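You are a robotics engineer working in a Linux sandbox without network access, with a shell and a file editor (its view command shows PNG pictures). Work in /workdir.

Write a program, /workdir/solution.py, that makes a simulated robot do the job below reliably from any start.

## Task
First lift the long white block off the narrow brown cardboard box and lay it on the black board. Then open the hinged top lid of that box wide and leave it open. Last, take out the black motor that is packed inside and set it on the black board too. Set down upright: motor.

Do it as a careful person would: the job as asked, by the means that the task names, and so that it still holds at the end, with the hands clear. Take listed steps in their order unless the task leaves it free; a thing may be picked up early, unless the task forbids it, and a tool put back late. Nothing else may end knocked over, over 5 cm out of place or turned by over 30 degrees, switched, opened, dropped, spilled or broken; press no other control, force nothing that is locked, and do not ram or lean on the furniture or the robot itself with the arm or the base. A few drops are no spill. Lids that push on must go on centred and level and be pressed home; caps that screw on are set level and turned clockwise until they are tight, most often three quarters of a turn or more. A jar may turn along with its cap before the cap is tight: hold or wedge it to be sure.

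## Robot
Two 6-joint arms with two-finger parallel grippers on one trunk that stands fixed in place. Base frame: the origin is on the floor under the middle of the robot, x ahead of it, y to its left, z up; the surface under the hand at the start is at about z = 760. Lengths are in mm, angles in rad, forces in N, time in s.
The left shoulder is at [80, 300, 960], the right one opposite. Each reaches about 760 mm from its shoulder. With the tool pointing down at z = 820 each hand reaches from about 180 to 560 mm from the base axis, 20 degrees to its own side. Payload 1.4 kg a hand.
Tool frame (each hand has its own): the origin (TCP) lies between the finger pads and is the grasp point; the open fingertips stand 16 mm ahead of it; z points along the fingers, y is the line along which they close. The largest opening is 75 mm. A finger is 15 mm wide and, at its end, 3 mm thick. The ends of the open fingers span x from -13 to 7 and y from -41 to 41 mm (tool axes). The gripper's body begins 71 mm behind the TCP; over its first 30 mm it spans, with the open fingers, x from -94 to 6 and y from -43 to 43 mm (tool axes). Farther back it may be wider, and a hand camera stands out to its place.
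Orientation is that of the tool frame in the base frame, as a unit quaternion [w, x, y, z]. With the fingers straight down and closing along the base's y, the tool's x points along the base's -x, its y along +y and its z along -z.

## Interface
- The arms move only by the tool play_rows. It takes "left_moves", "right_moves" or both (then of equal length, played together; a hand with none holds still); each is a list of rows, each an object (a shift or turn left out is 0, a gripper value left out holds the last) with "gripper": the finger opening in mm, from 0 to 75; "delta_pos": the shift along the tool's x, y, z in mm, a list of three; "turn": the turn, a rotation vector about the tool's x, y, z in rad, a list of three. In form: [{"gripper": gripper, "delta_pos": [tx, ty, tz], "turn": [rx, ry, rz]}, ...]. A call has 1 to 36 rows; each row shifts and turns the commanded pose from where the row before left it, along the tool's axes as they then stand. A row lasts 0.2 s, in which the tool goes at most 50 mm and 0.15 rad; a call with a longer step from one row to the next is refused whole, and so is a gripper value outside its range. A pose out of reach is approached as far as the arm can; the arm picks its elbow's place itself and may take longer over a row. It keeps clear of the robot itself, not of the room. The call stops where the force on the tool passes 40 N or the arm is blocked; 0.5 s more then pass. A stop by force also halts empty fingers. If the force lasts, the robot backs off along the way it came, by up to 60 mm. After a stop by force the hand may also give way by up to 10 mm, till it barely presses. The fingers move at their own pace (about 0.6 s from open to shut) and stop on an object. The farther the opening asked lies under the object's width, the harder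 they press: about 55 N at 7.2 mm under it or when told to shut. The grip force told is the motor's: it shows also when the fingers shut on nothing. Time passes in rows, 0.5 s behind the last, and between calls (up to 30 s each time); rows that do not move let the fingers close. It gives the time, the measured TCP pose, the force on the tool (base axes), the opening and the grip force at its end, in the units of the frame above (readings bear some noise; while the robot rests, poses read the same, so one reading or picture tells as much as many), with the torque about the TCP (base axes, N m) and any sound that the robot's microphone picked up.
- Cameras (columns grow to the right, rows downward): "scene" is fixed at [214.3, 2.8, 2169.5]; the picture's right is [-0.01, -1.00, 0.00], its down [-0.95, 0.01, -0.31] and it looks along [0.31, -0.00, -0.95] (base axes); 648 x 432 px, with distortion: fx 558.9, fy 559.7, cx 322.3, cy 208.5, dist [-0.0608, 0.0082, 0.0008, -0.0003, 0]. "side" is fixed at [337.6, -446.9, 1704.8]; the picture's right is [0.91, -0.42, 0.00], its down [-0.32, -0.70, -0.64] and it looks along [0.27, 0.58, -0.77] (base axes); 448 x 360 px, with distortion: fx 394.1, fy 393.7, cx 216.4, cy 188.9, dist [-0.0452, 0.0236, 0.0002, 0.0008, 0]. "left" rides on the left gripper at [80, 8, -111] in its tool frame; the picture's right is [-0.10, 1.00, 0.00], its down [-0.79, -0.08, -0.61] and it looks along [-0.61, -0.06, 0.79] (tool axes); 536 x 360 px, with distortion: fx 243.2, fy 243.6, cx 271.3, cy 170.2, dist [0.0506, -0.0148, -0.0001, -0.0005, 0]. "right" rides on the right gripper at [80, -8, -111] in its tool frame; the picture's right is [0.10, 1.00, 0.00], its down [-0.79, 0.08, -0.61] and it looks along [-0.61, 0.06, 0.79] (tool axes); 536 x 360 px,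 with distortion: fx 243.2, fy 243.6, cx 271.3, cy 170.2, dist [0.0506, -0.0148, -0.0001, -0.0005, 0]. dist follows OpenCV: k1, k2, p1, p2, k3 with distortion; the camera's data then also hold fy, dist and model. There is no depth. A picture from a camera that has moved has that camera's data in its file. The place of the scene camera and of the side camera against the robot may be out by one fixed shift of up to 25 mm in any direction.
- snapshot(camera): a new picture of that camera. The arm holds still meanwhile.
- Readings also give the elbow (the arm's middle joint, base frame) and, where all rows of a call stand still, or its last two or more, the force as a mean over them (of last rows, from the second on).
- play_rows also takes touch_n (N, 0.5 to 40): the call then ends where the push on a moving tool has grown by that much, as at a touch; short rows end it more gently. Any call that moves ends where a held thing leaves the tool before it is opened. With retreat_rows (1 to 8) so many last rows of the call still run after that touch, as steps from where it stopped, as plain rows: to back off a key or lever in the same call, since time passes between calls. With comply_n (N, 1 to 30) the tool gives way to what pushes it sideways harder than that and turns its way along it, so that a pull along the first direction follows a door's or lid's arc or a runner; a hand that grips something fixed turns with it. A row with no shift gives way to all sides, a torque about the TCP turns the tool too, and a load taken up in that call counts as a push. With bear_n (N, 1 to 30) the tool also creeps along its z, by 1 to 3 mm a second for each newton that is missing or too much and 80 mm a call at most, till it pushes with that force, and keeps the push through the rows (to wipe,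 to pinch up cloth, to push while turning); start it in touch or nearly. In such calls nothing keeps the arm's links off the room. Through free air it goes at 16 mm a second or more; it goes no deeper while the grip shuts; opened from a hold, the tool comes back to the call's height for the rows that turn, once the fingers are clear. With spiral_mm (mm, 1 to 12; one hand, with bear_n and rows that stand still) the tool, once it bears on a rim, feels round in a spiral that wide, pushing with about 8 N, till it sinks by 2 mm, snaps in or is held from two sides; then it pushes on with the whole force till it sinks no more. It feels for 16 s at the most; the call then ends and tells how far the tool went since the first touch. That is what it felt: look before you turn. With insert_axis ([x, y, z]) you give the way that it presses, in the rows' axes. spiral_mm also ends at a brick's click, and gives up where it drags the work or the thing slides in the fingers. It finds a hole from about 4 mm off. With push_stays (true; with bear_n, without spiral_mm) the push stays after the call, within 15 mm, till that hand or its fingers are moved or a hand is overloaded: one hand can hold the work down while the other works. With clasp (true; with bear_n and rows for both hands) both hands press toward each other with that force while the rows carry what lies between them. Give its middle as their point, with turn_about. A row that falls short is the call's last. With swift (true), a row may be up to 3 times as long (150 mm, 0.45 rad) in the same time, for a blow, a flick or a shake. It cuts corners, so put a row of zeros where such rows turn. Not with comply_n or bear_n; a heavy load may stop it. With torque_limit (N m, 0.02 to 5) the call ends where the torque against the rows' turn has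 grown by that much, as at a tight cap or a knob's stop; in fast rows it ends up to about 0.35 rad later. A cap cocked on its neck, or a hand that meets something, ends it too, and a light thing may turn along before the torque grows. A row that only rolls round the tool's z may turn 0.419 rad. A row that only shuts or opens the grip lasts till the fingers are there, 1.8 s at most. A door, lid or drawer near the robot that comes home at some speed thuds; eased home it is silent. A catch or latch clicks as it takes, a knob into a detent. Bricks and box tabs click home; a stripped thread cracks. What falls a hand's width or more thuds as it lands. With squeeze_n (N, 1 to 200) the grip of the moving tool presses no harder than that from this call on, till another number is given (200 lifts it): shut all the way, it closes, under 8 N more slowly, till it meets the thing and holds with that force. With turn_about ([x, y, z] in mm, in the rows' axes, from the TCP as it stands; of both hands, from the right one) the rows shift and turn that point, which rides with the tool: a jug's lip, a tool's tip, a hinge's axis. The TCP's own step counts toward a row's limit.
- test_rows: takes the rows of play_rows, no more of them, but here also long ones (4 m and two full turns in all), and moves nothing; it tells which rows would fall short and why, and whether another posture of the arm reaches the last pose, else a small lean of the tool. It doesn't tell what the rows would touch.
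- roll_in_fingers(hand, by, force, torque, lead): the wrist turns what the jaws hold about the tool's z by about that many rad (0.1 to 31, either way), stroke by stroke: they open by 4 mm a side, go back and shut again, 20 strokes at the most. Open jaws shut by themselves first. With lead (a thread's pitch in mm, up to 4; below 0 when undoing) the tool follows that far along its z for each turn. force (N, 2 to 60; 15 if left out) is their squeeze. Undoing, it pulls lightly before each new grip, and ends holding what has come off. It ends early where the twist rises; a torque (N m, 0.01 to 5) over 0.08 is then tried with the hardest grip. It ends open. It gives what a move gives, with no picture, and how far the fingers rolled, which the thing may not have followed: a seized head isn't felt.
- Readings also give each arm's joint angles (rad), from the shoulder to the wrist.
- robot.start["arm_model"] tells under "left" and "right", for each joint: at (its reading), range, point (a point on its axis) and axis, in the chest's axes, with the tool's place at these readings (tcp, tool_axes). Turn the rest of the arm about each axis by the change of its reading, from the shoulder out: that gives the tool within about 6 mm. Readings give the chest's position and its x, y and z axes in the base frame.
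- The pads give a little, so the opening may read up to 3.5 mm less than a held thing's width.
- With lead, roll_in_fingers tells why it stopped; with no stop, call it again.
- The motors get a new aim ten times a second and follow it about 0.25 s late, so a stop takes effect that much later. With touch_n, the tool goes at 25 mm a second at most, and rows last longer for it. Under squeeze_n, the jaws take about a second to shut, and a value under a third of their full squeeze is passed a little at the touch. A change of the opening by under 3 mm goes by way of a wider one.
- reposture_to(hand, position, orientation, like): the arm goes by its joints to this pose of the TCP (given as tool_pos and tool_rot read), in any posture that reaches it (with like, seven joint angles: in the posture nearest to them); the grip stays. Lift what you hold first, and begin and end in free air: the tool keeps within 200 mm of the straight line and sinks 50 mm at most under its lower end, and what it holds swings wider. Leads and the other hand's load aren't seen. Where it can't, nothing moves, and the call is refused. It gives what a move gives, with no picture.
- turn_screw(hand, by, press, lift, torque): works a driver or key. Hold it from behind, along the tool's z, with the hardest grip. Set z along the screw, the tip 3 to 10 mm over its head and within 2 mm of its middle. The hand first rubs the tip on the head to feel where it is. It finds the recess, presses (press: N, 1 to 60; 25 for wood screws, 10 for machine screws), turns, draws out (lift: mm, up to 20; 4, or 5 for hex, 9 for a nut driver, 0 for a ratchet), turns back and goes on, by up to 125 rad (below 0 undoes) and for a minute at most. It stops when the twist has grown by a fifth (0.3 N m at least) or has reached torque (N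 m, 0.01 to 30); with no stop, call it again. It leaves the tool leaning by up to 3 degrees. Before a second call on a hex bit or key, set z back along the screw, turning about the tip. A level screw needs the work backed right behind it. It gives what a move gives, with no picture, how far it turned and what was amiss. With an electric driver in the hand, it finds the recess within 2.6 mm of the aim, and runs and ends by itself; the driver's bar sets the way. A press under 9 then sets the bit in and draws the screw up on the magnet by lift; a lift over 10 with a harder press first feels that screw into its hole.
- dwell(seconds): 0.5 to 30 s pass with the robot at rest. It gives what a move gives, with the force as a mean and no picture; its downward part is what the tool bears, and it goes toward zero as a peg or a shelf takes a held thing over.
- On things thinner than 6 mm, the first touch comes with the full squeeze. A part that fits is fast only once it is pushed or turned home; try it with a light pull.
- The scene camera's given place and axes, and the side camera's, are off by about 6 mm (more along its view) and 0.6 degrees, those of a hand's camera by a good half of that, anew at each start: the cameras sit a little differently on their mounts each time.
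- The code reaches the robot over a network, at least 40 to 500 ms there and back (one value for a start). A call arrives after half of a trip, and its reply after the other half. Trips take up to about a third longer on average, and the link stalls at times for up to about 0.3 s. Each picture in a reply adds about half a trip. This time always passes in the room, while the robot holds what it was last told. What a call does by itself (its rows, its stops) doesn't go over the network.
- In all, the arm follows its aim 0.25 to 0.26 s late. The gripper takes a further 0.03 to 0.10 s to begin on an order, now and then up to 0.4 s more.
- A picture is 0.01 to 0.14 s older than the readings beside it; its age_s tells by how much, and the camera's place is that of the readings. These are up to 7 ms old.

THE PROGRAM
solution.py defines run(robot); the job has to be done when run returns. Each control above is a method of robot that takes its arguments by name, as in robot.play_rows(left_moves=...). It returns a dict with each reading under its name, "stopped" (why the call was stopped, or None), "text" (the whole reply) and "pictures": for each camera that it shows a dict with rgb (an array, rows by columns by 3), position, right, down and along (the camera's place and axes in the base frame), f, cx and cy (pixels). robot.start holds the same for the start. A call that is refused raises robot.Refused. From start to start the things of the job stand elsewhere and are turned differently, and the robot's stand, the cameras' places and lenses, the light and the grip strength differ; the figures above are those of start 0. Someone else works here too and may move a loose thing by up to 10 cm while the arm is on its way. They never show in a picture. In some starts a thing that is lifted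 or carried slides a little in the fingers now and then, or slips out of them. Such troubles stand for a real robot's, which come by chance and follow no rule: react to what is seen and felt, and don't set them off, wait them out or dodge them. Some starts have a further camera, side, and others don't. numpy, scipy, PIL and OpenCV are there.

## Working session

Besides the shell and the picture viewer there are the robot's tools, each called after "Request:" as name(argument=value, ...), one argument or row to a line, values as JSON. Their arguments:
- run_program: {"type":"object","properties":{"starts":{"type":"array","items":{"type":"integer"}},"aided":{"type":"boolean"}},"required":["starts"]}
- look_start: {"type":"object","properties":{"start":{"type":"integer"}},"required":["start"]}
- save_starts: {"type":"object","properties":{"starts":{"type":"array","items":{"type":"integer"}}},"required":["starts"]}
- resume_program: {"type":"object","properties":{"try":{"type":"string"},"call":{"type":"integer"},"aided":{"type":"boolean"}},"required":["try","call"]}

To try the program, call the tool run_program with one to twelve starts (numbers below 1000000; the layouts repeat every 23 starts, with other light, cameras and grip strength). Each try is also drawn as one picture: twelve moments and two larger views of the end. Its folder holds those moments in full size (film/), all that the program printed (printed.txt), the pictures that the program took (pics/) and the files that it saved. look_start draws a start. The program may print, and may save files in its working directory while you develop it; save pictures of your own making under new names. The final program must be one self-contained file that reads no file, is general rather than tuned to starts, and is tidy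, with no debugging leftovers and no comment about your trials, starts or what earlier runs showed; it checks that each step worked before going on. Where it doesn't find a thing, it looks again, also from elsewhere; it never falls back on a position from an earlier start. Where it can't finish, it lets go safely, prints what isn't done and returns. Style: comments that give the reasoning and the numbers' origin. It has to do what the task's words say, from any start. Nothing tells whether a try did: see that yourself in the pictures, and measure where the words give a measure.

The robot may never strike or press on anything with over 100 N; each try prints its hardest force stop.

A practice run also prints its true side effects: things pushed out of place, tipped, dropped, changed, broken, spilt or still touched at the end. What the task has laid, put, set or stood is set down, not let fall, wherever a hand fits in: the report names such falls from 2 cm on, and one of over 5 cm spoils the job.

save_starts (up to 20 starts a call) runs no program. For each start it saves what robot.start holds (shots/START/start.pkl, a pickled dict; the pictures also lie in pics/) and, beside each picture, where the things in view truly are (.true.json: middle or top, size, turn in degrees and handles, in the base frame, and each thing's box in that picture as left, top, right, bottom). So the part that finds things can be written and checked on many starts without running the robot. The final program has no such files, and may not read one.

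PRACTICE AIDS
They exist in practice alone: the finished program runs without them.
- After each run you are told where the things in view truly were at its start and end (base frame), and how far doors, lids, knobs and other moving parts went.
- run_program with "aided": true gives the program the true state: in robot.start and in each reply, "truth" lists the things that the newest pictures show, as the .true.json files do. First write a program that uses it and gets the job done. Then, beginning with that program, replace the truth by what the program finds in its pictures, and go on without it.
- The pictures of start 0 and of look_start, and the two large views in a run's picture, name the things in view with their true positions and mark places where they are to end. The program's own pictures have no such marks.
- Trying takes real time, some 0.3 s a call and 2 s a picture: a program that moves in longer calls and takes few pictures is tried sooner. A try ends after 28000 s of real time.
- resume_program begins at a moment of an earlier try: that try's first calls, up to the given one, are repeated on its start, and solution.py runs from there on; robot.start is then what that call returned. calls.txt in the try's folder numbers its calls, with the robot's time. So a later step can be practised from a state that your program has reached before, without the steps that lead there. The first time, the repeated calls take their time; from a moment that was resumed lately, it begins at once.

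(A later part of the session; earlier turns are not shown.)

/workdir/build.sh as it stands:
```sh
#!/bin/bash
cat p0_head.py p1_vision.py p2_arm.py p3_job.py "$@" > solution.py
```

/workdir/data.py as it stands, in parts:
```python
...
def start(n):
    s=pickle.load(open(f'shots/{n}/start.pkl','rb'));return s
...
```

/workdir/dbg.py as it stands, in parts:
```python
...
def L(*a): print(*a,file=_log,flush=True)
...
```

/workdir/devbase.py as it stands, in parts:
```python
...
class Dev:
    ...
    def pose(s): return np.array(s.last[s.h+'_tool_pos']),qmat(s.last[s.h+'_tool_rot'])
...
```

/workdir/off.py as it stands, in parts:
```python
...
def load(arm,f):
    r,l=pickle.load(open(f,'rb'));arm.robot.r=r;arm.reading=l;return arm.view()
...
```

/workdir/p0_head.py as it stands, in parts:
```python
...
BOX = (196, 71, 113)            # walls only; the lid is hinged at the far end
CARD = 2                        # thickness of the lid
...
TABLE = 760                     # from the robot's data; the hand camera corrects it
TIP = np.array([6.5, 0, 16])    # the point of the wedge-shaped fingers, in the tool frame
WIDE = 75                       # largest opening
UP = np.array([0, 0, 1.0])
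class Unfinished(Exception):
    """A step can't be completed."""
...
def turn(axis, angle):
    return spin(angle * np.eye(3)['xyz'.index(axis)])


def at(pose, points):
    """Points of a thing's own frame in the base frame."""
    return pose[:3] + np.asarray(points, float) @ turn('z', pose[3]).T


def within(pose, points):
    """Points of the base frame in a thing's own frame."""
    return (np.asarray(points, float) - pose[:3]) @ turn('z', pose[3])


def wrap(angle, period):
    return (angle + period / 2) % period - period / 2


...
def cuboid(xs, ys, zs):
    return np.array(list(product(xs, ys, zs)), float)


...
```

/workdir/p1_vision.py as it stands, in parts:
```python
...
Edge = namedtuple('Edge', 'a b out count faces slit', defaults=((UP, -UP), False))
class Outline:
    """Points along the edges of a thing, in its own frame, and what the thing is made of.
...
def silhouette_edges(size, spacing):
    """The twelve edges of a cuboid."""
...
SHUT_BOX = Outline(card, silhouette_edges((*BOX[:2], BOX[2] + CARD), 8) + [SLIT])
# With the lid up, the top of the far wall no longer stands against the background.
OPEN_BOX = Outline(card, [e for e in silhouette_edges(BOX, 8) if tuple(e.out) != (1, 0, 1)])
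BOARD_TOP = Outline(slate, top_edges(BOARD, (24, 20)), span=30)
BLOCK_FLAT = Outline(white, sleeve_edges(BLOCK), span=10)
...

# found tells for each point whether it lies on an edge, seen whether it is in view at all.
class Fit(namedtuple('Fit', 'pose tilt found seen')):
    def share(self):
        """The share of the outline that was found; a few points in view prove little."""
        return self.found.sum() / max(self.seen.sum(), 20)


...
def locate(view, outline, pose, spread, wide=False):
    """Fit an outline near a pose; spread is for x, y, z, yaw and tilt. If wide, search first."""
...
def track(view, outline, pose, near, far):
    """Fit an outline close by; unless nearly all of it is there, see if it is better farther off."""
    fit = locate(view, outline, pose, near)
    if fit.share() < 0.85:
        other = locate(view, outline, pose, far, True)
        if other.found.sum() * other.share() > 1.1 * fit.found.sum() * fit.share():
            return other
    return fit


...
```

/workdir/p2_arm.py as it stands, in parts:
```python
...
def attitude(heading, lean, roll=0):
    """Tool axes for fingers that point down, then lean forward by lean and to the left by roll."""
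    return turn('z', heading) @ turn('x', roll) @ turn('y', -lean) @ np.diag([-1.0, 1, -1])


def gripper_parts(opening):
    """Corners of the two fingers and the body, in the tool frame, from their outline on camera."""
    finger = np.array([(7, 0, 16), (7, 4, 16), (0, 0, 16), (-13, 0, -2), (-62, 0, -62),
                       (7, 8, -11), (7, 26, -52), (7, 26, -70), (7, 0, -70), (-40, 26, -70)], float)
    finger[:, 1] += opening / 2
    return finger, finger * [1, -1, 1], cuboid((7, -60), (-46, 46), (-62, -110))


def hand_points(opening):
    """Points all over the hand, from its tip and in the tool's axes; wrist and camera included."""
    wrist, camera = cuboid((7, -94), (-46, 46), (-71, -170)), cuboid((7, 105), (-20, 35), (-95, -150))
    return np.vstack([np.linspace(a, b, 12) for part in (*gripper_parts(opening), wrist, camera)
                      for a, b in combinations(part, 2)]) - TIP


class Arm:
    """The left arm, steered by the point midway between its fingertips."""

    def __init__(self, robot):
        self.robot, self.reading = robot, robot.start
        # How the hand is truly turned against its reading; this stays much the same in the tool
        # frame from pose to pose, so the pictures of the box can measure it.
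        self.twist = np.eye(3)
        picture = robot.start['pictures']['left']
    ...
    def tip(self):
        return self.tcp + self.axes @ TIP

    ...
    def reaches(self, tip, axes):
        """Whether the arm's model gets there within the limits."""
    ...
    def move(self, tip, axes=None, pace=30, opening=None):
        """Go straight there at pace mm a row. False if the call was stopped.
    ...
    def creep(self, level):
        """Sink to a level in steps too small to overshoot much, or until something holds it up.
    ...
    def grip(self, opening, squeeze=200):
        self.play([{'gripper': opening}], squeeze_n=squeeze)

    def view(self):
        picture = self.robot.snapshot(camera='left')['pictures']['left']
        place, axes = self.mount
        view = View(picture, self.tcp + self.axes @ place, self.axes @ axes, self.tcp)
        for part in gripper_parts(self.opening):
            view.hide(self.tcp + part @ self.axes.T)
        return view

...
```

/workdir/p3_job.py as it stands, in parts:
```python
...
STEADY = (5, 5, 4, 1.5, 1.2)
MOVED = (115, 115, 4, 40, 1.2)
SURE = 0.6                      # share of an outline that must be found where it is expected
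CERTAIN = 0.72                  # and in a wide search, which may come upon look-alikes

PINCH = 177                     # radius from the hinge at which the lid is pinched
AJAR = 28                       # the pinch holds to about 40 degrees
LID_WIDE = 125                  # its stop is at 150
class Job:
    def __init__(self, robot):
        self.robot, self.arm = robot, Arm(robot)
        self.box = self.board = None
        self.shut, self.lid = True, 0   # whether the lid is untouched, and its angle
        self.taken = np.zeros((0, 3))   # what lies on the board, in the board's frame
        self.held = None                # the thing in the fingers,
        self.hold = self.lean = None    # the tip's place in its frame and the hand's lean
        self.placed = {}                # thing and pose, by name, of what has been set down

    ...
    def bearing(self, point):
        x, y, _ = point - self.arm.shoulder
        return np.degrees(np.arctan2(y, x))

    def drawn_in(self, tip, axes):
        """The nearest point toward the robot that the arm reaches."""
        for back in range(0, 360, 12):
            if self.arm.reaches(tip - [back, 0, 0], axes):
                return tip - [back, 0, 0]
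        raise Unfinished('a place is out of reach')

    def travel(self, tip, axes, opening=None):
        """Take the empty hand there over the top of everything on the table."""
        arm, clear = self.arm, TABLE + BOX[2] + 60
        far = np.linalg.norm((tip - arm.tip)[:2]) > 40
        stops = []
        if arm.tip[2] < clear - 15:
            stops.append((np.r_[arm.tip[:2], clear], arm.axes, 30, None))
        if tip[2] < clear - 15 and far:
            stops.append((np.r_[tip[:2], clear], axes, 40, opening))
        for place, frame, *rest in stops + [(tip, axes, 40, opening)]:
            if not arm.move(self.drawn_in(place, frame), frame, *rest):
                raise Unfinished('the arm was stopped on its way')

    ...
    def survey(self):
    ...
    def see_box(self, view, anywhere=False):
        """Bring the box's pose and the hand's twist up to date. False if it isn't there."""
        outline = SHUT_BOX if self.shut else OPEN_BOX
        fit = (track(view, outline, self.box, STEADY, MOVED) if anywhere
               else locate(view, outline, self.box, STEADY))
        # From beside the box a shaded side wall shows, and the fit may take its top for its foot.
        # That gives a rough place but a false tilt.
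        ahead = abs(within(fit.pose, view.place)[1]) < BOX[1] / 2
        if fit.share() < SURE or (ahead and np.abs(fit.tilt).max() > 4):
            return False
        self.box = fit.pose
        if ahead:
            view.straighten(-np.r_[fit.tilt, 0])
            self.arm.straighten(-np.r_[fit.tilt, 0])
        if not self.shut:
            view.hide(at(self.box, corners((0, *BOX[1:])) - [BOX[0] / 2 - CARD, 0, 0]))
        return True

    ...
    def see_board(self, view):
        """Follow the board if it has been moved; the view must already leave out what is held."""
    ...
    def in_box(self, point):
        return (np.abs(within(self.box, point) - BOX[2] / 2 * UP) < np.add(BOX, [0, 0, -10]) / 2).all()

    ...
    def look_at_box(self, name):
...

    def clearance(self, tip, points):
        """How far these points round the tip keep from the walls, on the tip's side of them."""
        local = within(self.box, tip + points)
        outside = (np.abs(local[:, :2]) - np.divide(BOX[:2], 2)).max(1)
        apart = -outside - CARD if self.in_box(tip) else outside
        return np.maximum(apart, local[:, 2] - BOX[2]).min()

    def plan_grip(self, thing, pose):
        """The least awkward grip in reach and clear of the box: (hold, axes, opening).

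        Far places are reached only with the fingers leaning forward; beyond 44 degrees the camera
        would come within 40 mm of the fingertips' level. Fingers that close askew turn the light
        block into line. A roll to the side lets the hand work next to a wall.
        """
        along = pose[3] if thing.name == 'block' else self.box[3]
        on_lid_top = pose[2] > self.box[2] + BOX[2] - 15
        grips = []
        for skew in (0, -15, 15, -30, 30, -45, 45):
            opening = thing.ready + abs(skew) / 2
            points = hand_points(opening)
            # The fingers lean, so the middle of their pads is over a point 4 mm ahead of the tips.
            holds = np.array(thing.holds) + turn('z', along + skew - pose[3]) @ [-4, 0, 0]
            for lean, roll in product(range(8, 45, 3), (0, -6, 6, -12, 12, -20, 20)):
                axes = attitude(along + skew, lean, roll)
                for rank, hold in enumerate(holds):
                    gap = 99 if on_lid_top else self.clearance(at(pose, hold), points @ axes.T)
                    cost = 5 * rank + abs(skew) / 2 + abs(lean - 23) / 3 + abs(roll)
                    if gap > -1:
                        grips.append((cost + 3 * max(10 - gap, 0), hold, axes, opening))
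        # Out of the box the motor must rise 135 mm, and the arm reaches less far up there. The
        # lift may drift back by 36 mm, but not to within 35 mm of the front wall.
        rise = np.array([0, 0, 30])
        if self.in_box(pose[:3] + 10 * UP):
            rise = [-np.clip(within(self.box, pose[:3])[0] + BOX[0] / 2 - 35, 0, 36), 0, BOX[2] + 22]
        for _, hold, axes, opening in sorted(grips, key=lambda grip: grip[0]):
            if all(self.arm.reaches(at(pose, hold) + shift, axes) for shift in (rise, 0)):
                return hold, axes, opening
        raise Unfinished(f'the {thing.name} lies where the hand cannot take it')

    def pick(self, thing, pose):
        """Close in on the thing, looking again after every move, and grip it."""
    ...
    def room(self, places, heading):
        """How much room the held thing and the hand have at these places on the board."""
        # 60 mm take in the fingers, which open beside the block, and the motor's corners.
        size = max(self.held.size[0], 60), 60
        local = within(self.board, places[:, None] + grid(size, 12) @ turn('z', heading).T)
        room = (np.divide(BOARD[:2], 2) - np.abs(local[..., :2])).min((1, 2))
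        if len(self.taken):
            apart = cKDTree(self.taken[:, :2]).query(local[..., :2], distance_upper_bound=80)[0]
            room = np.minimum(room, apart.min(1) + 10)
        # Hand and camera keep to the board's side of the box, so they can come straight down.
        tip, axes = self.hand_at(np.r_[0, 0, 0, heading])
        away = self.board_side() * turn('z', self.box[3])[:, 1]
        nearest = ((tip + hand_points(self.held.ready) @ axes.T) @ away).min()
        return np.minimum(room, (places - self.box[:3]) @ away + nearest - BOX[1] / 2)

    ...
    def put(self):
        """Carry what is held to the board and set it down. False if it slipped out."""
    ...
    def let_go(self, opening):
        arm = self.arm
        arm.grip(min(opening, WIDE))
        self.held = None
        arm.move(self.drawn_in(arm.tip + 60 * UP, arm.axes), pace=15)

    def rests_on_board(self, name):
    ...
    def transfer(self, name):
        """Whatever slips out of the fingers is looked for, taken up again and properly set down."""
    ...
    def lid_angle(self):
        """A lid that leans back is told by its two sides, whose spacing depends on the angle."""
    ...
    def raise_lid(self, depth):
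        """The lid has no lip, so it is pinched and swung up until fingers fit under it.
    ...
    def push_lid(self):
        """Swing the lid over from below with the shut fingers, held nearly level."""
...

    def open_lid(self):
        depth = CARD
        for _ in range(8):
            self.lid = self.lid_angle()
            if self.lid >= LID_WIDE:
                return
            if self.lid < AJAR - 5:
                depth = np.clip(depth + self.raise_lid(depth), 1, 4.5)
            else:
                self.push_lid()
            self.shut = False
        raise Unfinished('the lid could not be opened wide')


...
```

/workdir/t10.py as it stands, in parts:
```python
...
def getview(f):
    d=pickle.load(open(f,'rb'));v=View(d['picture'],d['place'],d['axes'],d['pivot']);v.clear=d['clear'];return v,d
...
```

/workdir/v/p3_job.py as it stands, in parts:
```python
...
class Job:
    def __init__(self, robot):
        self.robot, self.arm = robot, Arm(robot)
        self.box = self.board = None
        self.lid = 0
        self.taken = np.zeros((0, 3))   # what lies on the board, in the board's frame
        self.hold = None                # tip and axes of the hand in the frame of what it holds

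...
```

View /workdir/v/a.png

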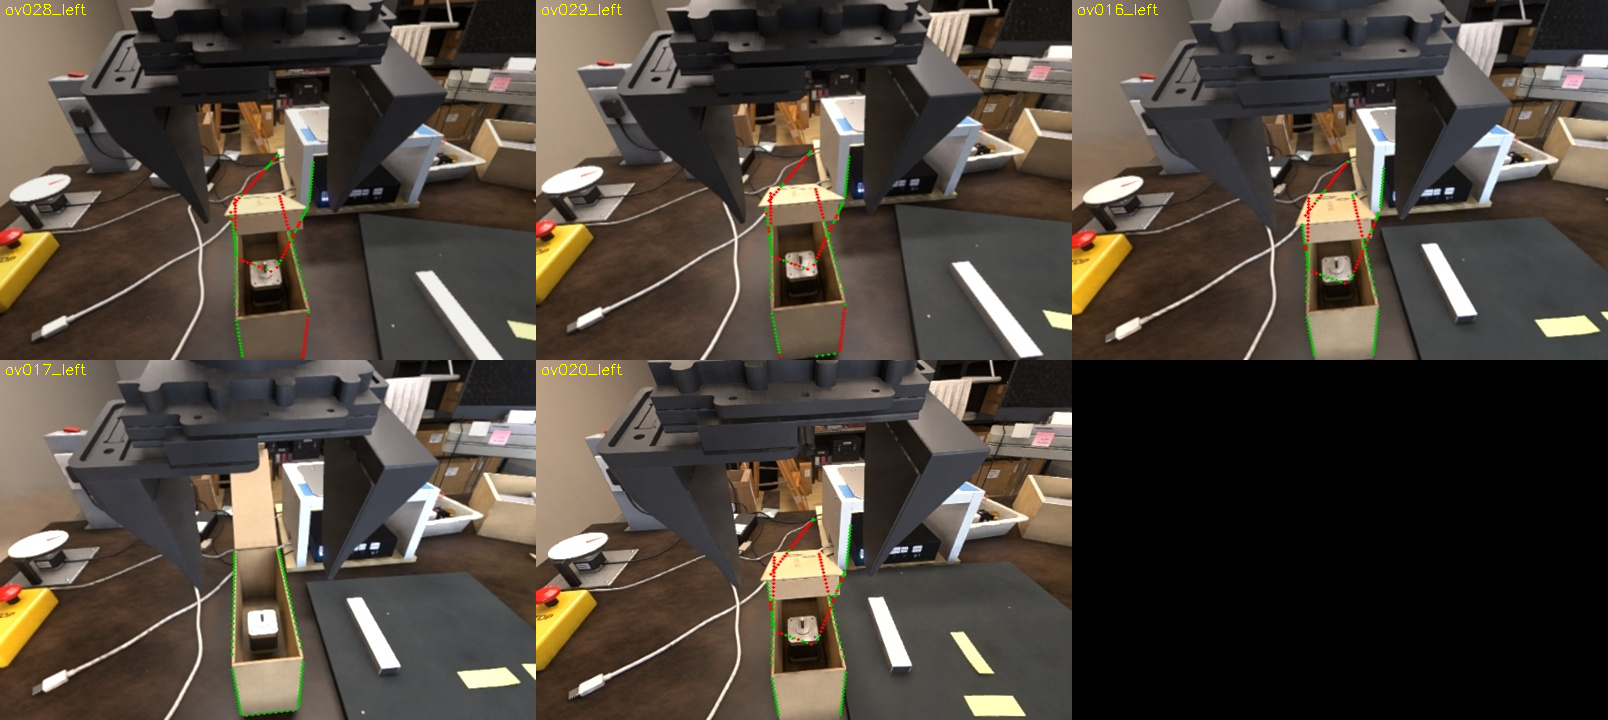

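```bash
cd /workdir && cat > ed.py <<'E'
def ed(f,*pairs):
    p=open(f).read()
    for a,b in pairs:
        if isinstance(a,tuple):
            i=p.index(a[0]);j=p.index(a[1],i);p=p[:i]+b+p[j:]
        else:
            assert p.count(a)==1,(p.count(a),a);p=p.replace(a,b)
    open(f,'w').write(p)
E
python3 - <<'E'
from ed import ed
ed('p1_vision.py',
("""# With the lid up, the top of the far wall no longer stands against the background.
OPEN_BOX = Outline(card, [e for e in silhouette_edges(BOX, 8) if tuple(e.out) != (1, 0, 1)])
""","""# With the lid up, the front wall's rim stands against the shaded inside, and the far wall's rim no
# longer against the background.
RIM = Edge((CARD - BOX[0] / 2, -28, BOX[2]), (CARD - BOX[0] / 2, 28, BOX[2]), (1, 0, 0), 10)
OPEN_BOX = Outline(card, [e for e in silhouette_edges(BOX, 8) if tuple(e.out) != (1, 0, 1)] + [RIM])
"""),
("# found tells for each point","""SURE = 0.6                      # share of an outline that must be found where it is expected
CERTAIN = 0.72                  # and in a wide search, where look-alikes come to about 0.55


# found tells for each point"""),
("        if other.found.sum() * other.share() > 1.1 * fit.found.sum() * fit.share():","        if other.share() > max(CERTAIN, fit.share() + 0.1) and other.found.sum() >= fit.found.sum():"))
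ed('p2_arm.py',
(("def hand_points","class Arm"),'''def hand_points(opening):
    """Points all over the gripper, and over its camera; from the tip and in the tool's axes."""
    wrist = cuboid((7, -94), (-46, 46), (-71, -170))
    # A 42 mm square case round the camera's given place, and its bracket.
    side = ((97, -98), (63, -124), (111, -116), (77, -142), (7, -150), (7, -170))
    camera = [(x, y, z) for x, z in side for y in (-15, 31)]
    return [np.vstack([np.linspace(a, b, 12) for part in parts for a, b in combinations(part, 2)]) - TIP
            for parts in ((*gripper_parts(opening), wrist), [camera])]


'''))
ed('p3_job.py',
(("SURE = 0.6 ","\nPINCH"),"OVER_ALL = TABLE + BOX[2] + 60  # a height at which the hand may go anywhere\n"),
("        self.shut, self.lid = True, 0   # whether the lid is untouched, and its angle\n","        self.lid = 0\n"),
(("        arm, clear = self.arm, TABLE","        for place, frame"),"""        arm, stops = self.arm, []
        if arm.tip[2] < OVER_ALL - 15:
            stops.append((np.r_[arm.tip[:2], OVER_ALL], arm.axes, 30, None))
        if tip[2] < OVER_ALL - 15 and np.linalg.norm((tip - arm.tip)[:2]) > 40:
            stops.append((np.r_[tip[:2], OVER_ALL], axes, 40, opening))
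"""),
("        outline = SHUT_BOX if self.shut else OPEN_BOX\n","""        outline = OPEN_BOX if self.lid else SHUT_BOX
        if 0 < self.lid < 90:
            # A lid that is ajar covers the far half of the rims.
            view.hide(at(self.box, cuboid((-15, BOX[0] / 2), (-45, 45), [BOX[2]])))
"""),
("        if not self.shut:\n","        if self.lid > 90:\n"),
(("    def clearance","    def plan_grip"),'''    def clearance(self, tip, axes, parts):
        """How far the hand's parts keep from the walls. Each stays wholly on one side of them."""
        inside, gaps = self.in_box(tip), []
        for points in parts:
            local = within(self.box, tip + points @ axes.T)
            out = np.maximum(np.abs(local[:, 0]) - BOX[0] / 2, np.abs(local[:, 1]) - BOX[1] / 2)
            sides = (out, -out - CARD) if inside else (out,)
            gaps.append(max(np.maximum(apart, local[:, 2] - BOX[2]).min() for apart in sides))
        return min(gaps)

'''),
("            points = hand_points(opening)\n","            parts = hand_points(opening)\n"),
("self.clearance(at(pose, hold), points @ axes.T)","self.clearance(at(pose, hold), axes, parts)"),
("if gap > -1:","if gap > -3:"),
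(("        # Out of the box the motor must rise","        raise Unfinished(f'the {thing.name} lies"),"""        # Out of the box the motor must rise 135 mm, and up there the arm reaches less far. So the
        # lift may drift back, at a cost, but not to within 35 mm of the front wall.
        rises = [np.array([0, 0, 30])]
        if self.in_box(pose[:3] + 10 * UP):
            most = max(within(self.box, pose[:3])[0] + BOX[0] / 2 - 35, 0)
            rises = [np.array([-drift, 0, BOX[2] + 22]) for drift in np.linspace(0, most, 4)]
        plans = [(cost - rise[0] / 6, rise, *grip) for cost, *grip in grips for rise in rises]
        for _, rise, hold, axes, opening in sorted(plans, key=lambda plan: plan[0]):
            if all(self.arm.reaches(at(pose, hold) + shift, axes) for shift in (rise, 0)):
                return hold, axes, opening
"""),
("((tip + hand_points(self.held.ready) @ axes.T) @ away).min()","((tip + np.vstack(hand_points(self.held.ready)) @ axes.T) @ away).min()"),
("        arm.move(self.drawn_in(arm.tip + 60 * UP, arm.axes), pace=15)\n","        if arm.tip[2] < OVER_ALL - 35:\n            arm.move(self.drawn_in(arm.tip + 35 * UP, arm.axes), pace=12)\n"),
(("    def open_lid","        raise Unfinished('the lid could"),'''    def open_lid(self):
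        depth = CARD + 0.3
        for _ in range(8):
            self.lid = self.lid_angle()
            if self.lid >= LID_WIDE:
                return
            if self.lid < AJAR - 5:
                depth = np.clip(depth + self.raise_lid(depth), 1, 4.5)
            else:
                self.push_lid()
            self.lid = AJAR     # until it is seen: the box's fit for this holds at any angle
'''))
E
./build.sh dbg.py; cat > t17.py <<'E'
from t10 import *
import glob
exec(open('p3_job.py').read())
for f in sorted(glob.glob('runs/02*/view*.pkl')+glob.glob('runs/019*/view*.pkl')):
    d=pickle.load(open(f,'rb'));lid=[t['now'] for t in d['truth'] if t['name']=='cardboard box lid']
    if not lid or lid[0]<5 or abs(within(d['box'],d['tip'])[0]+115)>15 or d['tip'][2]<980: continue
    out=[]
    for hide in (1,0)[:1+(lid[0]>90)]:
        v,d=getview(f)
        if hide: v.hide(at(d['box'], cuboid((-15, BOX[0] / 2), (-45, 45), [BOX[2]])))
        fit=locate(v,OPEN_BOX,d['box'],STEADY);tb=[t['centre'] for t in d['truth'] if t['name']=='cardboard box'][0]
        out.append('%s %s %.2f rim%d'%(fit.pose[:3]-[*tb[:2],760],fit.tilt,fit.share(),fit.found[-10:].sum()))
    print(f[7:16],int(lid[0]),*out)
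E
python3 t17.py | awk 'NR%3==0' | head -24
```

```text
9_start41 148 [ 0.6 -0.9  3.5] [ 0.  -0.2] 1.00 rim10 [-0.3 -0.9  4.4] [ 0.  -0.3] 1.00 rim10
9_start43 147 [ 0.  -3.6  2.9] [0.1 0.2] 1.00 rim10 [-1.5 -3.6  4.4] [-0. -0.] 1.00 rim10
9_start44 145 [ 0.9 -1.6 -0.2] [-0.2 -0.2] 0.95 rim10 [-1.3 -1.3  2.1] [-0.3 -0.5] 0.95 rim10
9_start45 137 [  0.3 -17.1   0.8] [-0.4  0.2] 1.00 rim10 [ -1.  -16.9   2.2] [-0.3 -0. ] 1.00 rim10
9_start46 146 [ 1.  -3.   1.8] [-0.  -0.1] 1.00 rim10 [ 0.5 -3.   2.2] [-0.  -0.2] 1.00 rim10
9_start47 148 [-0.9 -3.9  1.6] [-0.3  0. ] 0.84 rim10 [-2.4 -4.   2.8] [-0.3 -0.3] 0.88 rim10
9_start48 150 [-1.5 -6.5  6. ] [ 0.2 -0.5] 0.96 rim10 [-2.3 -6.6  6.3] [ 0.2 -0.8] 0.98 rim10
9_start50 32 [ 2.3 -3.3  7.3] [-0.3  0.3] 0.75 rim10
9_start50 149 [ 1.6 -3.4  7. ] [-0.2 -0.1] 0.75 rim10 [ 0.7 -3.2  7.9] [-0.3 -0.3] 0.83 rim10
9_start51 142 [-0.1  0.3 -0.3] [0.2 0.2] 0.98 rim10 [-1.8  0.3  0.2] [ 0.2 -0.4] 0.98 rim10
0_start22 143 [-0.4  2.6  1.8] [0.  0.6] 1.00 rim10 [-1.5  2.6  2.8] [-0.   0.4] 1.00 rim10
0_start40 133 [ 2.3  7.1 -2.5] [-0.1 -0. ] 0.97 rim10 [ 0.8  7.2 -1.1] [-0.2 -0.3] 0.98 rim10
0_start42 150 [ 1.6 -5.2 10. ] [0.3 0.2] 0.98 rim10 [ 0.4 -5.2 10.3] [ 0.3 -0.2] 0.98 rim10
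0_start43 144 [-0.4 -3.5  3.4] [-0.1  0.9] 0.98 rim10 [-2.1 -3.5  4.9] [-0.1  0.6] 0.99 rim10
0_start45 29 [-1.7 -2.3  0.5] [ 0.  -0.3] 1.00 rim10
0_start45 143 [ 0.3 -0.9  1.5] [-0.1  0.6] 1.00 rim10 [-0.9 -1.   2.6] [-0.1  0.4] 1.00 rim10
0_start50 31 [ 1.5 -0.5  6.7] [ 0.1 -0.2] 0.75 rim10
```

```bash
cd /workdir && cat > x2.py <<'E'

def knock(job,direction):
    arm=job.arm;pose=job.placed['motor'][1]
    yaw=wrap(pose[3],90)+direction;d=turn('z',yaw)[:,0];axes=attitude(-15,24)
    job.travel(pose[:3]-35*d+90*UP,axes,0)
    arm.move(pose[:3]-35*d+66*UP,axes,10);arm.creep(pose[2]+57)
    arm.move(arm.tip+75*d,axes,8);arm.move(arm.tip+40*UP,axes,10)
def run(robot):
    job=Job(robot);_cur['job']=job;arm=job.arm
    job.survey();job.transfer('block');job.open_lid();job.transfer('motor')
    k=int(robot.start['left_tool_pos'][0]*10+robot.start['left_tool_pos'][1]*10)
    direction=DIRS[k%len(DIRS)];L('KNOCK',direction);print('knock',direction)
    p=job.placed['motor'][1][:3]
    knock(job,direction)
    AFTER(job,p+40*turn('z',direction)[:,0])
DIRS=(0,-90,180,90)
def AFTER(job,p):
    for back,h,lean in ((45,175,14),(110,240,14),(10,90,24),(0,55,24)):
        heading=job.bearing(p)/2
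        job.travel(np.r_[p[:2],job.box[2]+h]+turn('z',heading)@[-back,0,0],attitude(heading,lean),WIDE if back>20 else 30)
        v=job.arm.view();job.see_board(v)
E
./build.sh dbg.py x2.py
```

```text
(no output)
```

Request:
run_program(
  starts=[40,50,44,47],
  aided=true,
)

```text
start 40: the program ran to its end; ended at 161 s after 150 calls; force stops 0; side effects: none; picture: runs/021_start40/film.png
truly, at the start (base frame, mm): white block middle [623.0, 152.0, 883.0]; black board middle [584.0, -76.0, 768.0], turned -92.0 degrees; cardboard box lid middle [588.0, 160.0, 874.0], turned to -0.0 degrees (shut 0.0, open 150.0); yellow sticky flag middle [524.0, -318.0, 760.0], turned 138.0 degrees; flat usb plug middle [466.0, 456.0, 764.0], turned -5.0 degrees; small screwdriver middle [563.0, -394.0, 767.0], turned -53.0 degrees; usb lead middle [616.0, 304.0, 764.0]; cardboard box middle [591.0, 160.0, 816.0], turned 90.0 degrees; eraser middle [450.0, -520.0, 766.0], turned -110.0 degrees; data plug middle [562.0, 456.0, 764.0], turned 30.0 degrees; driver bit middle [629.0, -398.0, 763.0], turned -88.0 degrees; sticky note pad middle [610.0, -439.0, 769.0], turned -70.0 degrees; yellow sticky flag middle [485.0, -52.0, 777.0], turned 85.0 degrees; yellow sticky flag middle [549.0, -69.0, 779.0], turned 178.0 degrees; yellow pencil middle [664.0, -426.0, 764.0], turned -92.0 degrees; data lead middle [717.0, 243.0, 766.0]
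truly, at the end (base frame, mm): white block middle [615.0, 34.0, 785.0]; black board middle [584.0, -76.0, 768.0], turned -92.0 degrees; cardboard box lid middle [759.0, 159.0, 945.0], turned to 136.0 degrees (shut 0.0, open 150.0); long stepper motor middle [517.0, 45.0, 810.0], turned 90.0 degrees; yellow sticky flag middle [485.0, -52.0, 777.0], turned 85.0 degrees; yellow sticky flag middle [549.0, -69.0, 779.0], turned 178.0 degrees; cardboard box middle [588.0, 160.0, 816.0], turned 90.0 degrees; self test button middle [752.0, -16.0, 798.0], slid to -0.0 (shut 0.0, open 2.0); home button middle [752.0, -40.0, 797.0], slid to -0.0 (shut 0.0, open 2.0); eraser middle [450.0, -520.0, 766.0], turned -110.0 degrees; data lead middle [717.0, 243.0, 766.0]; usb lead middle [616.0, 304.0, 764.0]; marker pen middle [460.0, -650.0, 769.0], turned -78.0 degrees; control box middle [830.0, -48.0, 798.0], turned -90.0 degrees; white stand middle [908.0, -45.0, 844.0], turned -90.0 degrees; yellow sticky flag middle [524.0, -318.0, 760.0], turned 138.0 degrees
truly, parts that move: cardboard box lid turns from 0 (shut) to 150 (open) degrees: -0 at the start, -0 to 136 on the way, 136 at the end; jog button slides from 0 (shut) to 3 (open) mm: -0 at the start, -0 to -0 on the way, -0 at the end; red stop knob slides from 0 (shut) to 7 (open) mm: 0 at the start, 0 to 0 on the way, 0 at the end; self test button slides from 0 (shut) to 2 (open) mm: -0 at the start, -0 to -0 on the way, -0 at the end; control box power switch turns from -9 (shut) to 9 (open) degrees: 9 at the start, 9 to 9 on the way, 9 at the end; home button slides from 0 (shut) to 2 (open) mm: -0 at the start, -0 to -0 on the way, -0 at the end; clear button slides from 0 (shut) to 2 (open) mm: -0 at the start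, -0 to -0 on the way, -0 at the end
knock 0

start 50: the program ran to its end; ended at 159 s after 143 calls; force stops 0; side effects: none; picture: runs/021_start50/film.png
truly, at the start (base frame, mm): white block middle [586.0, 191.0, 883.0]; black board middle [503.0, -85.0, 769.0], turned -17.0 degrees; cardboard box lid middle [588.0, 210.0, 874.0], turned to -0.0 degrees (shut 0.0, open 150.0); yellow sticky flag middle [453.0, -174.0, 777.0], turned 160.0 degrees; yellow sticky flag middle [524.0, -268.0, 760.0], turned 138.0 degrees; eraser middle [450.0, -470.0, 766.0], turned -110.0 degrees; small screwdriver middle [563.0, -344.0, 767.0], turned -53.0 degrees; yellow sticky flag middle [487.0, -115.0, 779.0], turned -107.0 degrees; cardboard box middle [591.0, 210.0, 816.0], turned 90.0 degrees; flat usb plug middle [466.0, 506.0, 764.0], turned -5.0 degrees; usb lead middle [616.0, 354.0, 764.0]; sticky note pad middle [610.0, -389.0, 769.0], turned -70.0 degrees; driver bit middle [629.0, -348.0, 763.0], turned -88.0 degrees; data plug middle [562.0, 506.0, 764.0], turned 30.0 degrees; yellow pencil middle [664.0, -376.0, 764.0], turned -92.0 degrees; marker pen middle [460.0, -600.0, 769.0], turned -78.0 degrees
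truly, at the end (base frame, mm): white block middle [516.0, -31.0, 785.0]; black board middle [503.0, -85.0, 769.0], turned -17.0 degrees; cardboard box lid middle [773.0, 209.0, 925.0], turned to 150.0 degrees (shut 0.0, open 150.0); long stepper motor middle [437.0, 73.0, 811.0], turned 63.0 degrees; yellow sticky flag middle [487.0, -115.0, 779.0], turned -107.0 degrees; cardboard box middle [587.0, 210.0, 816.0], turned 90.0 degrees; yellow sticky flag middle [453.0, -174.0, 777.0], turned 160.0 degrees; eraser middle [450.0, -470.0, 766.0], turned -110.0 degrees; marker pen middle [460.0, -600.0, 769.0], turned -78.0 degrees; control box power switch middle [752.0, -36.0, 796.0], turned to 9.0 degrees (shut -9.0, open 9.0); yellow sticky flag middle [524.0, -268.0, 760.0], turned 138.0 degrees; usb lead middle [616.0, 354.0, 764.0]; sponge middle [470.0, -770.0, 776.0]; sticky note pad middle [610.0, -389.0, 769.0], turned -70.0 degrees; small screwdriver middle [563.0, -344.0, 767.0], turned -53.0 degrees; data lead middle [717.0, 293.0, 766.0]
truly, parts that move: cardboard box lid turns from 0 (shut) to 150 (open) degrees: -0 at the start, -0 to 150 on the way, 150 at the end; jog button slides from 0 (shut) to 3 (open) mm: -0 at the start, -0 to -0 on the way, -0 at the end; red stop knob slides from 0 (shut) to 7 (open) mm: 0 at the start, 0 to 0 on the way, 0 at the end; self test button slides from 0 (shut) to 2 (open) mm: -0 at the start, -0 to -0 on the way, -0 at the end; home button slides from 0 (shut) to 2 (open) mm: -0 at the start, -0 to -0 on the way, -0 at the end; clear button slides from 0 (shut) to 2 (open) mm: -0 at the start, -0 to -0 on the way, -0 at the end; control box power switch turns from -9 (shut) to 9 (open) degrees: 9 at the start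, 9 to 9 on the way, 9 at the end
knock 90

start 44: the program ran to its end; ended at 166 s after 139 calls; force stops 0; side effects: none; picture: runs/021_start44/film.png
truly, at the start (base frame, mm): white block middle [613.0, 160.0, 883.0]; black board middle [493.0, -116.0, 769.0], turned -98.0 degrees; cardboard box lid middle [588.0, 160.0, 874.0], turned to -0.0 degrees (shut 0.0, open 150.0); yellow sticky flag middle [524.0, -318.0, 760.0], turned 138.0 degrees; flat usb plug middle [466.0, 456.0, 764.0], turned -5.0 degrees; yellow sticky flag middle [460.0, -105.0, 779.0], turned 172.0 degrees; small screwdriver middle [563.0, -394.0, 767.0], turned -53.0 degrees; yellow sticky flag middle [397.0, -81.0, 777.0], turned 79.0 degrees; usb lead middle [616.0, 304.0, 764.0]; cardboard box middle [591.0, 160.0, 816.0], turned 90.0 degrees; eraser middle [450.0, -520.0, 766.0], turned -110.0 degrees; data plug middle [562.0, 456.0, 764.0], turned 30.0 degrees; driver bit middle [629.0, -398.0, 763.0], turned -88.0 degrees; sticky note pad middle [610.0, -439.0, 769.0], turned -70.0 degrees; yellow pencil middle [664.0, -426.0, 764.0], turned -92.0 degrees; data lead middle [717.0, 243.0, 766.0]
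truly, at the end (base frame, mm): white block middle [551.0, -11.0, 785.0]; black board middle [493.0, -116.0, 769.0], turned -98.0 degrees; cardboard box lid middle [765.0, 162.0, 933.0], turned to 144.8 degrees (shut 0.0, open 150.0); long stepper motor middle [446.0, -20.0, 811.0], turned 90.0 degrees; yellow sticky flag middle [397.0, -81.0, 777.0], turned 79.0 degrees; yellow sticky flag middle [460.0, -105.0, 779.0], turned 172.0 degrees; cardboard box middle [585.0, 162.0, 816.0], turned 90.0 degrees; eraser middle [450.0, -520.0, 766.0], turned -110.0 degrees; marker pen middle [460.0, -650.0, 769.0], turned -78.0 degrees; yellow sticky flag middle [524.0, -318.0, 760.0], turned 138.0 degrees; self test button middle [752.0, -16.0, 798.0], slid to -0.0 (shut 0.0, open 2.0); small screwdriver middle [563.0, -394.0, 767.0], turned -53.0 degrees; sticky note pad middle [610.0, -439.0, 769.0], turned -70.0 degrees; usb lead middle [616.0, 304.0, 764.0]; driver bit middle [629.0, -398.0, 763.0], turned -88.0 degrees; control box middle [830.0, -48.0, 798.0], turned -90.0 degrees
truly, parts that move: cardboard box lid turns from 0 (shut) to 150 (open) degrees: -0 at the start, -0 to 144.8 on the way, 144.8 at the end; jog button slides from 0 (shut) to 3 (open) mm: -0 at the start, -0 to -0 on the way, -0 at the end; red stop knob slides from 0 (shut) to 7 (open) mm: 0 at the start, 0 to 0 on the way, 0 at the end; self test button slides from 0 (shut) to 2 (open) mm: -0 at the start, -0 to -0 on the way, -0 at the end; home button slides from 0 (shut) to 2 (open) mm: -0 at the start, -0 to -0 on the way, -0 at the end; control box power switch turns from -9 (shut) to 9 (open) degrees: 9 at the start, 9 to 9 on the way, 9 at the end; clear button slides from 0 (shut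) to 2 (open) mm: -0 at the start, -0 to -0 on the way, -0 at the end
knock -90

start 47: the program ran to its end; ended at 179 s after 150 calls; force stops 0; side effects: none; picture: runs/021_start47/film.png
truly, at the start (base frame, mm): white block middle [613.0, 160.0, 883.0]; black board middle [492.0, -98.0, 768.0], turned -96.0 degrees; cardboard box lid middle [588.0, 160.0, 874.0], turned to -0.0 degrees (shut 0.0, open 150.0); yellow sticky flag middle [524.0, -318.0, 760.0], turned 138.0 degrees; flat usb plug middle [466.0, 456.0, 764.0], turned -5.0 degrees; small screwdriver middle [563.0, -394.0, 767.0], turned -53.0 degrees; yellow sticky flag middle [459.0, -87.0, 779.0], turned 174.0 degrees; usb lead middle [616.0, 304.0, 764.0]; cardboard box middle [591.0, 160.0, 816.0], turned 90.0 degrees; eraser middle [450.0, -520.0, 766.0], turned -110.0 degrees; data plug middle [562.0, 456.0, 764.0], turned 30.0 degrees; yellow sticky flag middle [395.0, -66.0, 777.0], turned 81.0 degrees; driver bit middle [629.0, -398.0, 763.0], turned -88.0 degrees; sticky note pad middle [610.0, -439.0, 769.0], turned -70.0 degrees; yellow pencil middle [664.0, -426.0, 764.0], turned -92.0 degrees; data lead middle [717.0, 243.0, 766.0]
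truly, at the end (base frame, mm): white block middle [558.0, 5.0, 785.0]; black board middle [492.0, -98.0, 768.0], turned -96.0 degrees; cardboard box lid middle [767.0, 167.0, 928.0], turned to 148.1 degrees (shut 0.0, open 150.0); long stepper motor middle [446.0, 21.0, 810.0], turned 91.0 degrees; yellow sticky flag middle [459.0, -87.0, 779.0], turned 174.0 degrees; yellow sticky flag middle [395.0, -66.0, 777.0], turned 81.0 degrees; cardboard box middle [583.0, 161.0, 816.0], turned 92.0 degrees; eraser middle [450.0, -520.0, 766.0], turned -110.0 degrees; home button middle [752.0, -40.0, 797.0], slid to -0.0 (shut 0.0, open 2.0); clear button middle [752.0, -62.0, 796.0], slid to -0.0 (shut 0.0, open 2.0); control box power switch middle [752.0, -86.0, 796.0], turned to 9.0 degrees (shut -9.0, open 9.0); marker pen middle [460.0, -650.0, 769.0], turned -78.0 degrees; usb lead middle [616.0, 304.0, 764.0]; data lead middle [717.0, 243.0, 766.0]; control box middle [830.0, -48.0, 798.0], turned -90.0 degrees; yellow sticky flag middle [524.0, -318.0, 760.0], turned 138.0 degrees
truly, parts that move: cardboard box lid turns from 0 (shut) to 150 (open) degrees: -0 at the start, -0 to 148.1 on the way, 148.1 at the end; jog button slides from 0 (shut) to 3 (open) mm: -0 at the start, -0 to -0 on the way, -0 at the end; red stop knob slides from 0 (shut) to 7 (open) mm: 0 at the start, 0 to 0 on the way, 0 at the end; self test button slides from 0 (shut) to 2 (open) mm: -0 at the start, -0 to -0 on the way, -0 at the end; control box power switch turns from -9 (shut) to 9 (open) degrees: 9 at the start, 9 to 9 on the way, 9 at the end; home button slides from 0 (shut) to 2 (open) mm: -0 at the start, -0 to -0 on the way, -0 at the end; clear button slides from 0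 (shut) to 2 (open) mm: -0 at the start, -0 to -0 on the way, -0 at the end
knock 0
```

```bash
cd /workdir && cat > x2.py <<'E'

_touch=Job.touch_down
def tilted(job,level):
    if job.held.name!='motor' or _cur.get('tipped'): return _touch(job,level)
    _cur['tipped']=1;arm=job.arm;s=job.robot.start
    k=int(s['left_tool_pos'][0]*10+s['left_tool_pos'][1]*10+SHIFT)
    h,roll,dl=WAYS_DOWN[k%len(WAYS_DOWN)];print('tip over',h,roll,dl)
    p=arm.tip*[1,1,0]+[0,-15,level+75];_cur['p']=p
    arm.move(p,attitude(arm.heading+h,job.lean),10)
    arm.move(p,attitude(arm.heading,job.lean+dl,roll),10)
    arm.creep(level+(48 if roll else 52));arm.grip(30);arm.move(arm.tip+60*UP,pace=10)
    return False
Job.touch_down=tilted
WAYS_DOWN=((0,-55,0),(0,0,50),(-45,-55,0),(-45,0,50),(0,55,0),(30,55,0),(-50,55,0));SHIFT=0
E
cat > x3.py <<'E'
def run(robot):
    job=Job(robot);_cur['job']=job;arm=job.arm
    job.survey();job.transfer('block');job.open_lid();job.pick(*job.look_at_box('motor'));job.put();job.let_go(30);p=_cur['p']
    for back,h,lean in ((45,175,14),(110,240,14),(10,120,24),(0,85,24)):
        heading=job.bearing(p)/2
        job.travel(np.r_[p[:2],job.box[2]+h]+turn('z',heading)@[-back,0,0],attitude(heading,lean),WIDE if back>20 else 30)
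        v=job.arm.view();job.see_board(v)
E
cat build.sh; cat p0_head.py p1_vision.py p2_arm.py p3_job.py dbg.py x2.py x3.py > solution.py
```

```text
#!/bin/bash
cat p0_head.py p1_vision.py p2_arm.py p3_job.py "$@" > solution.py
```

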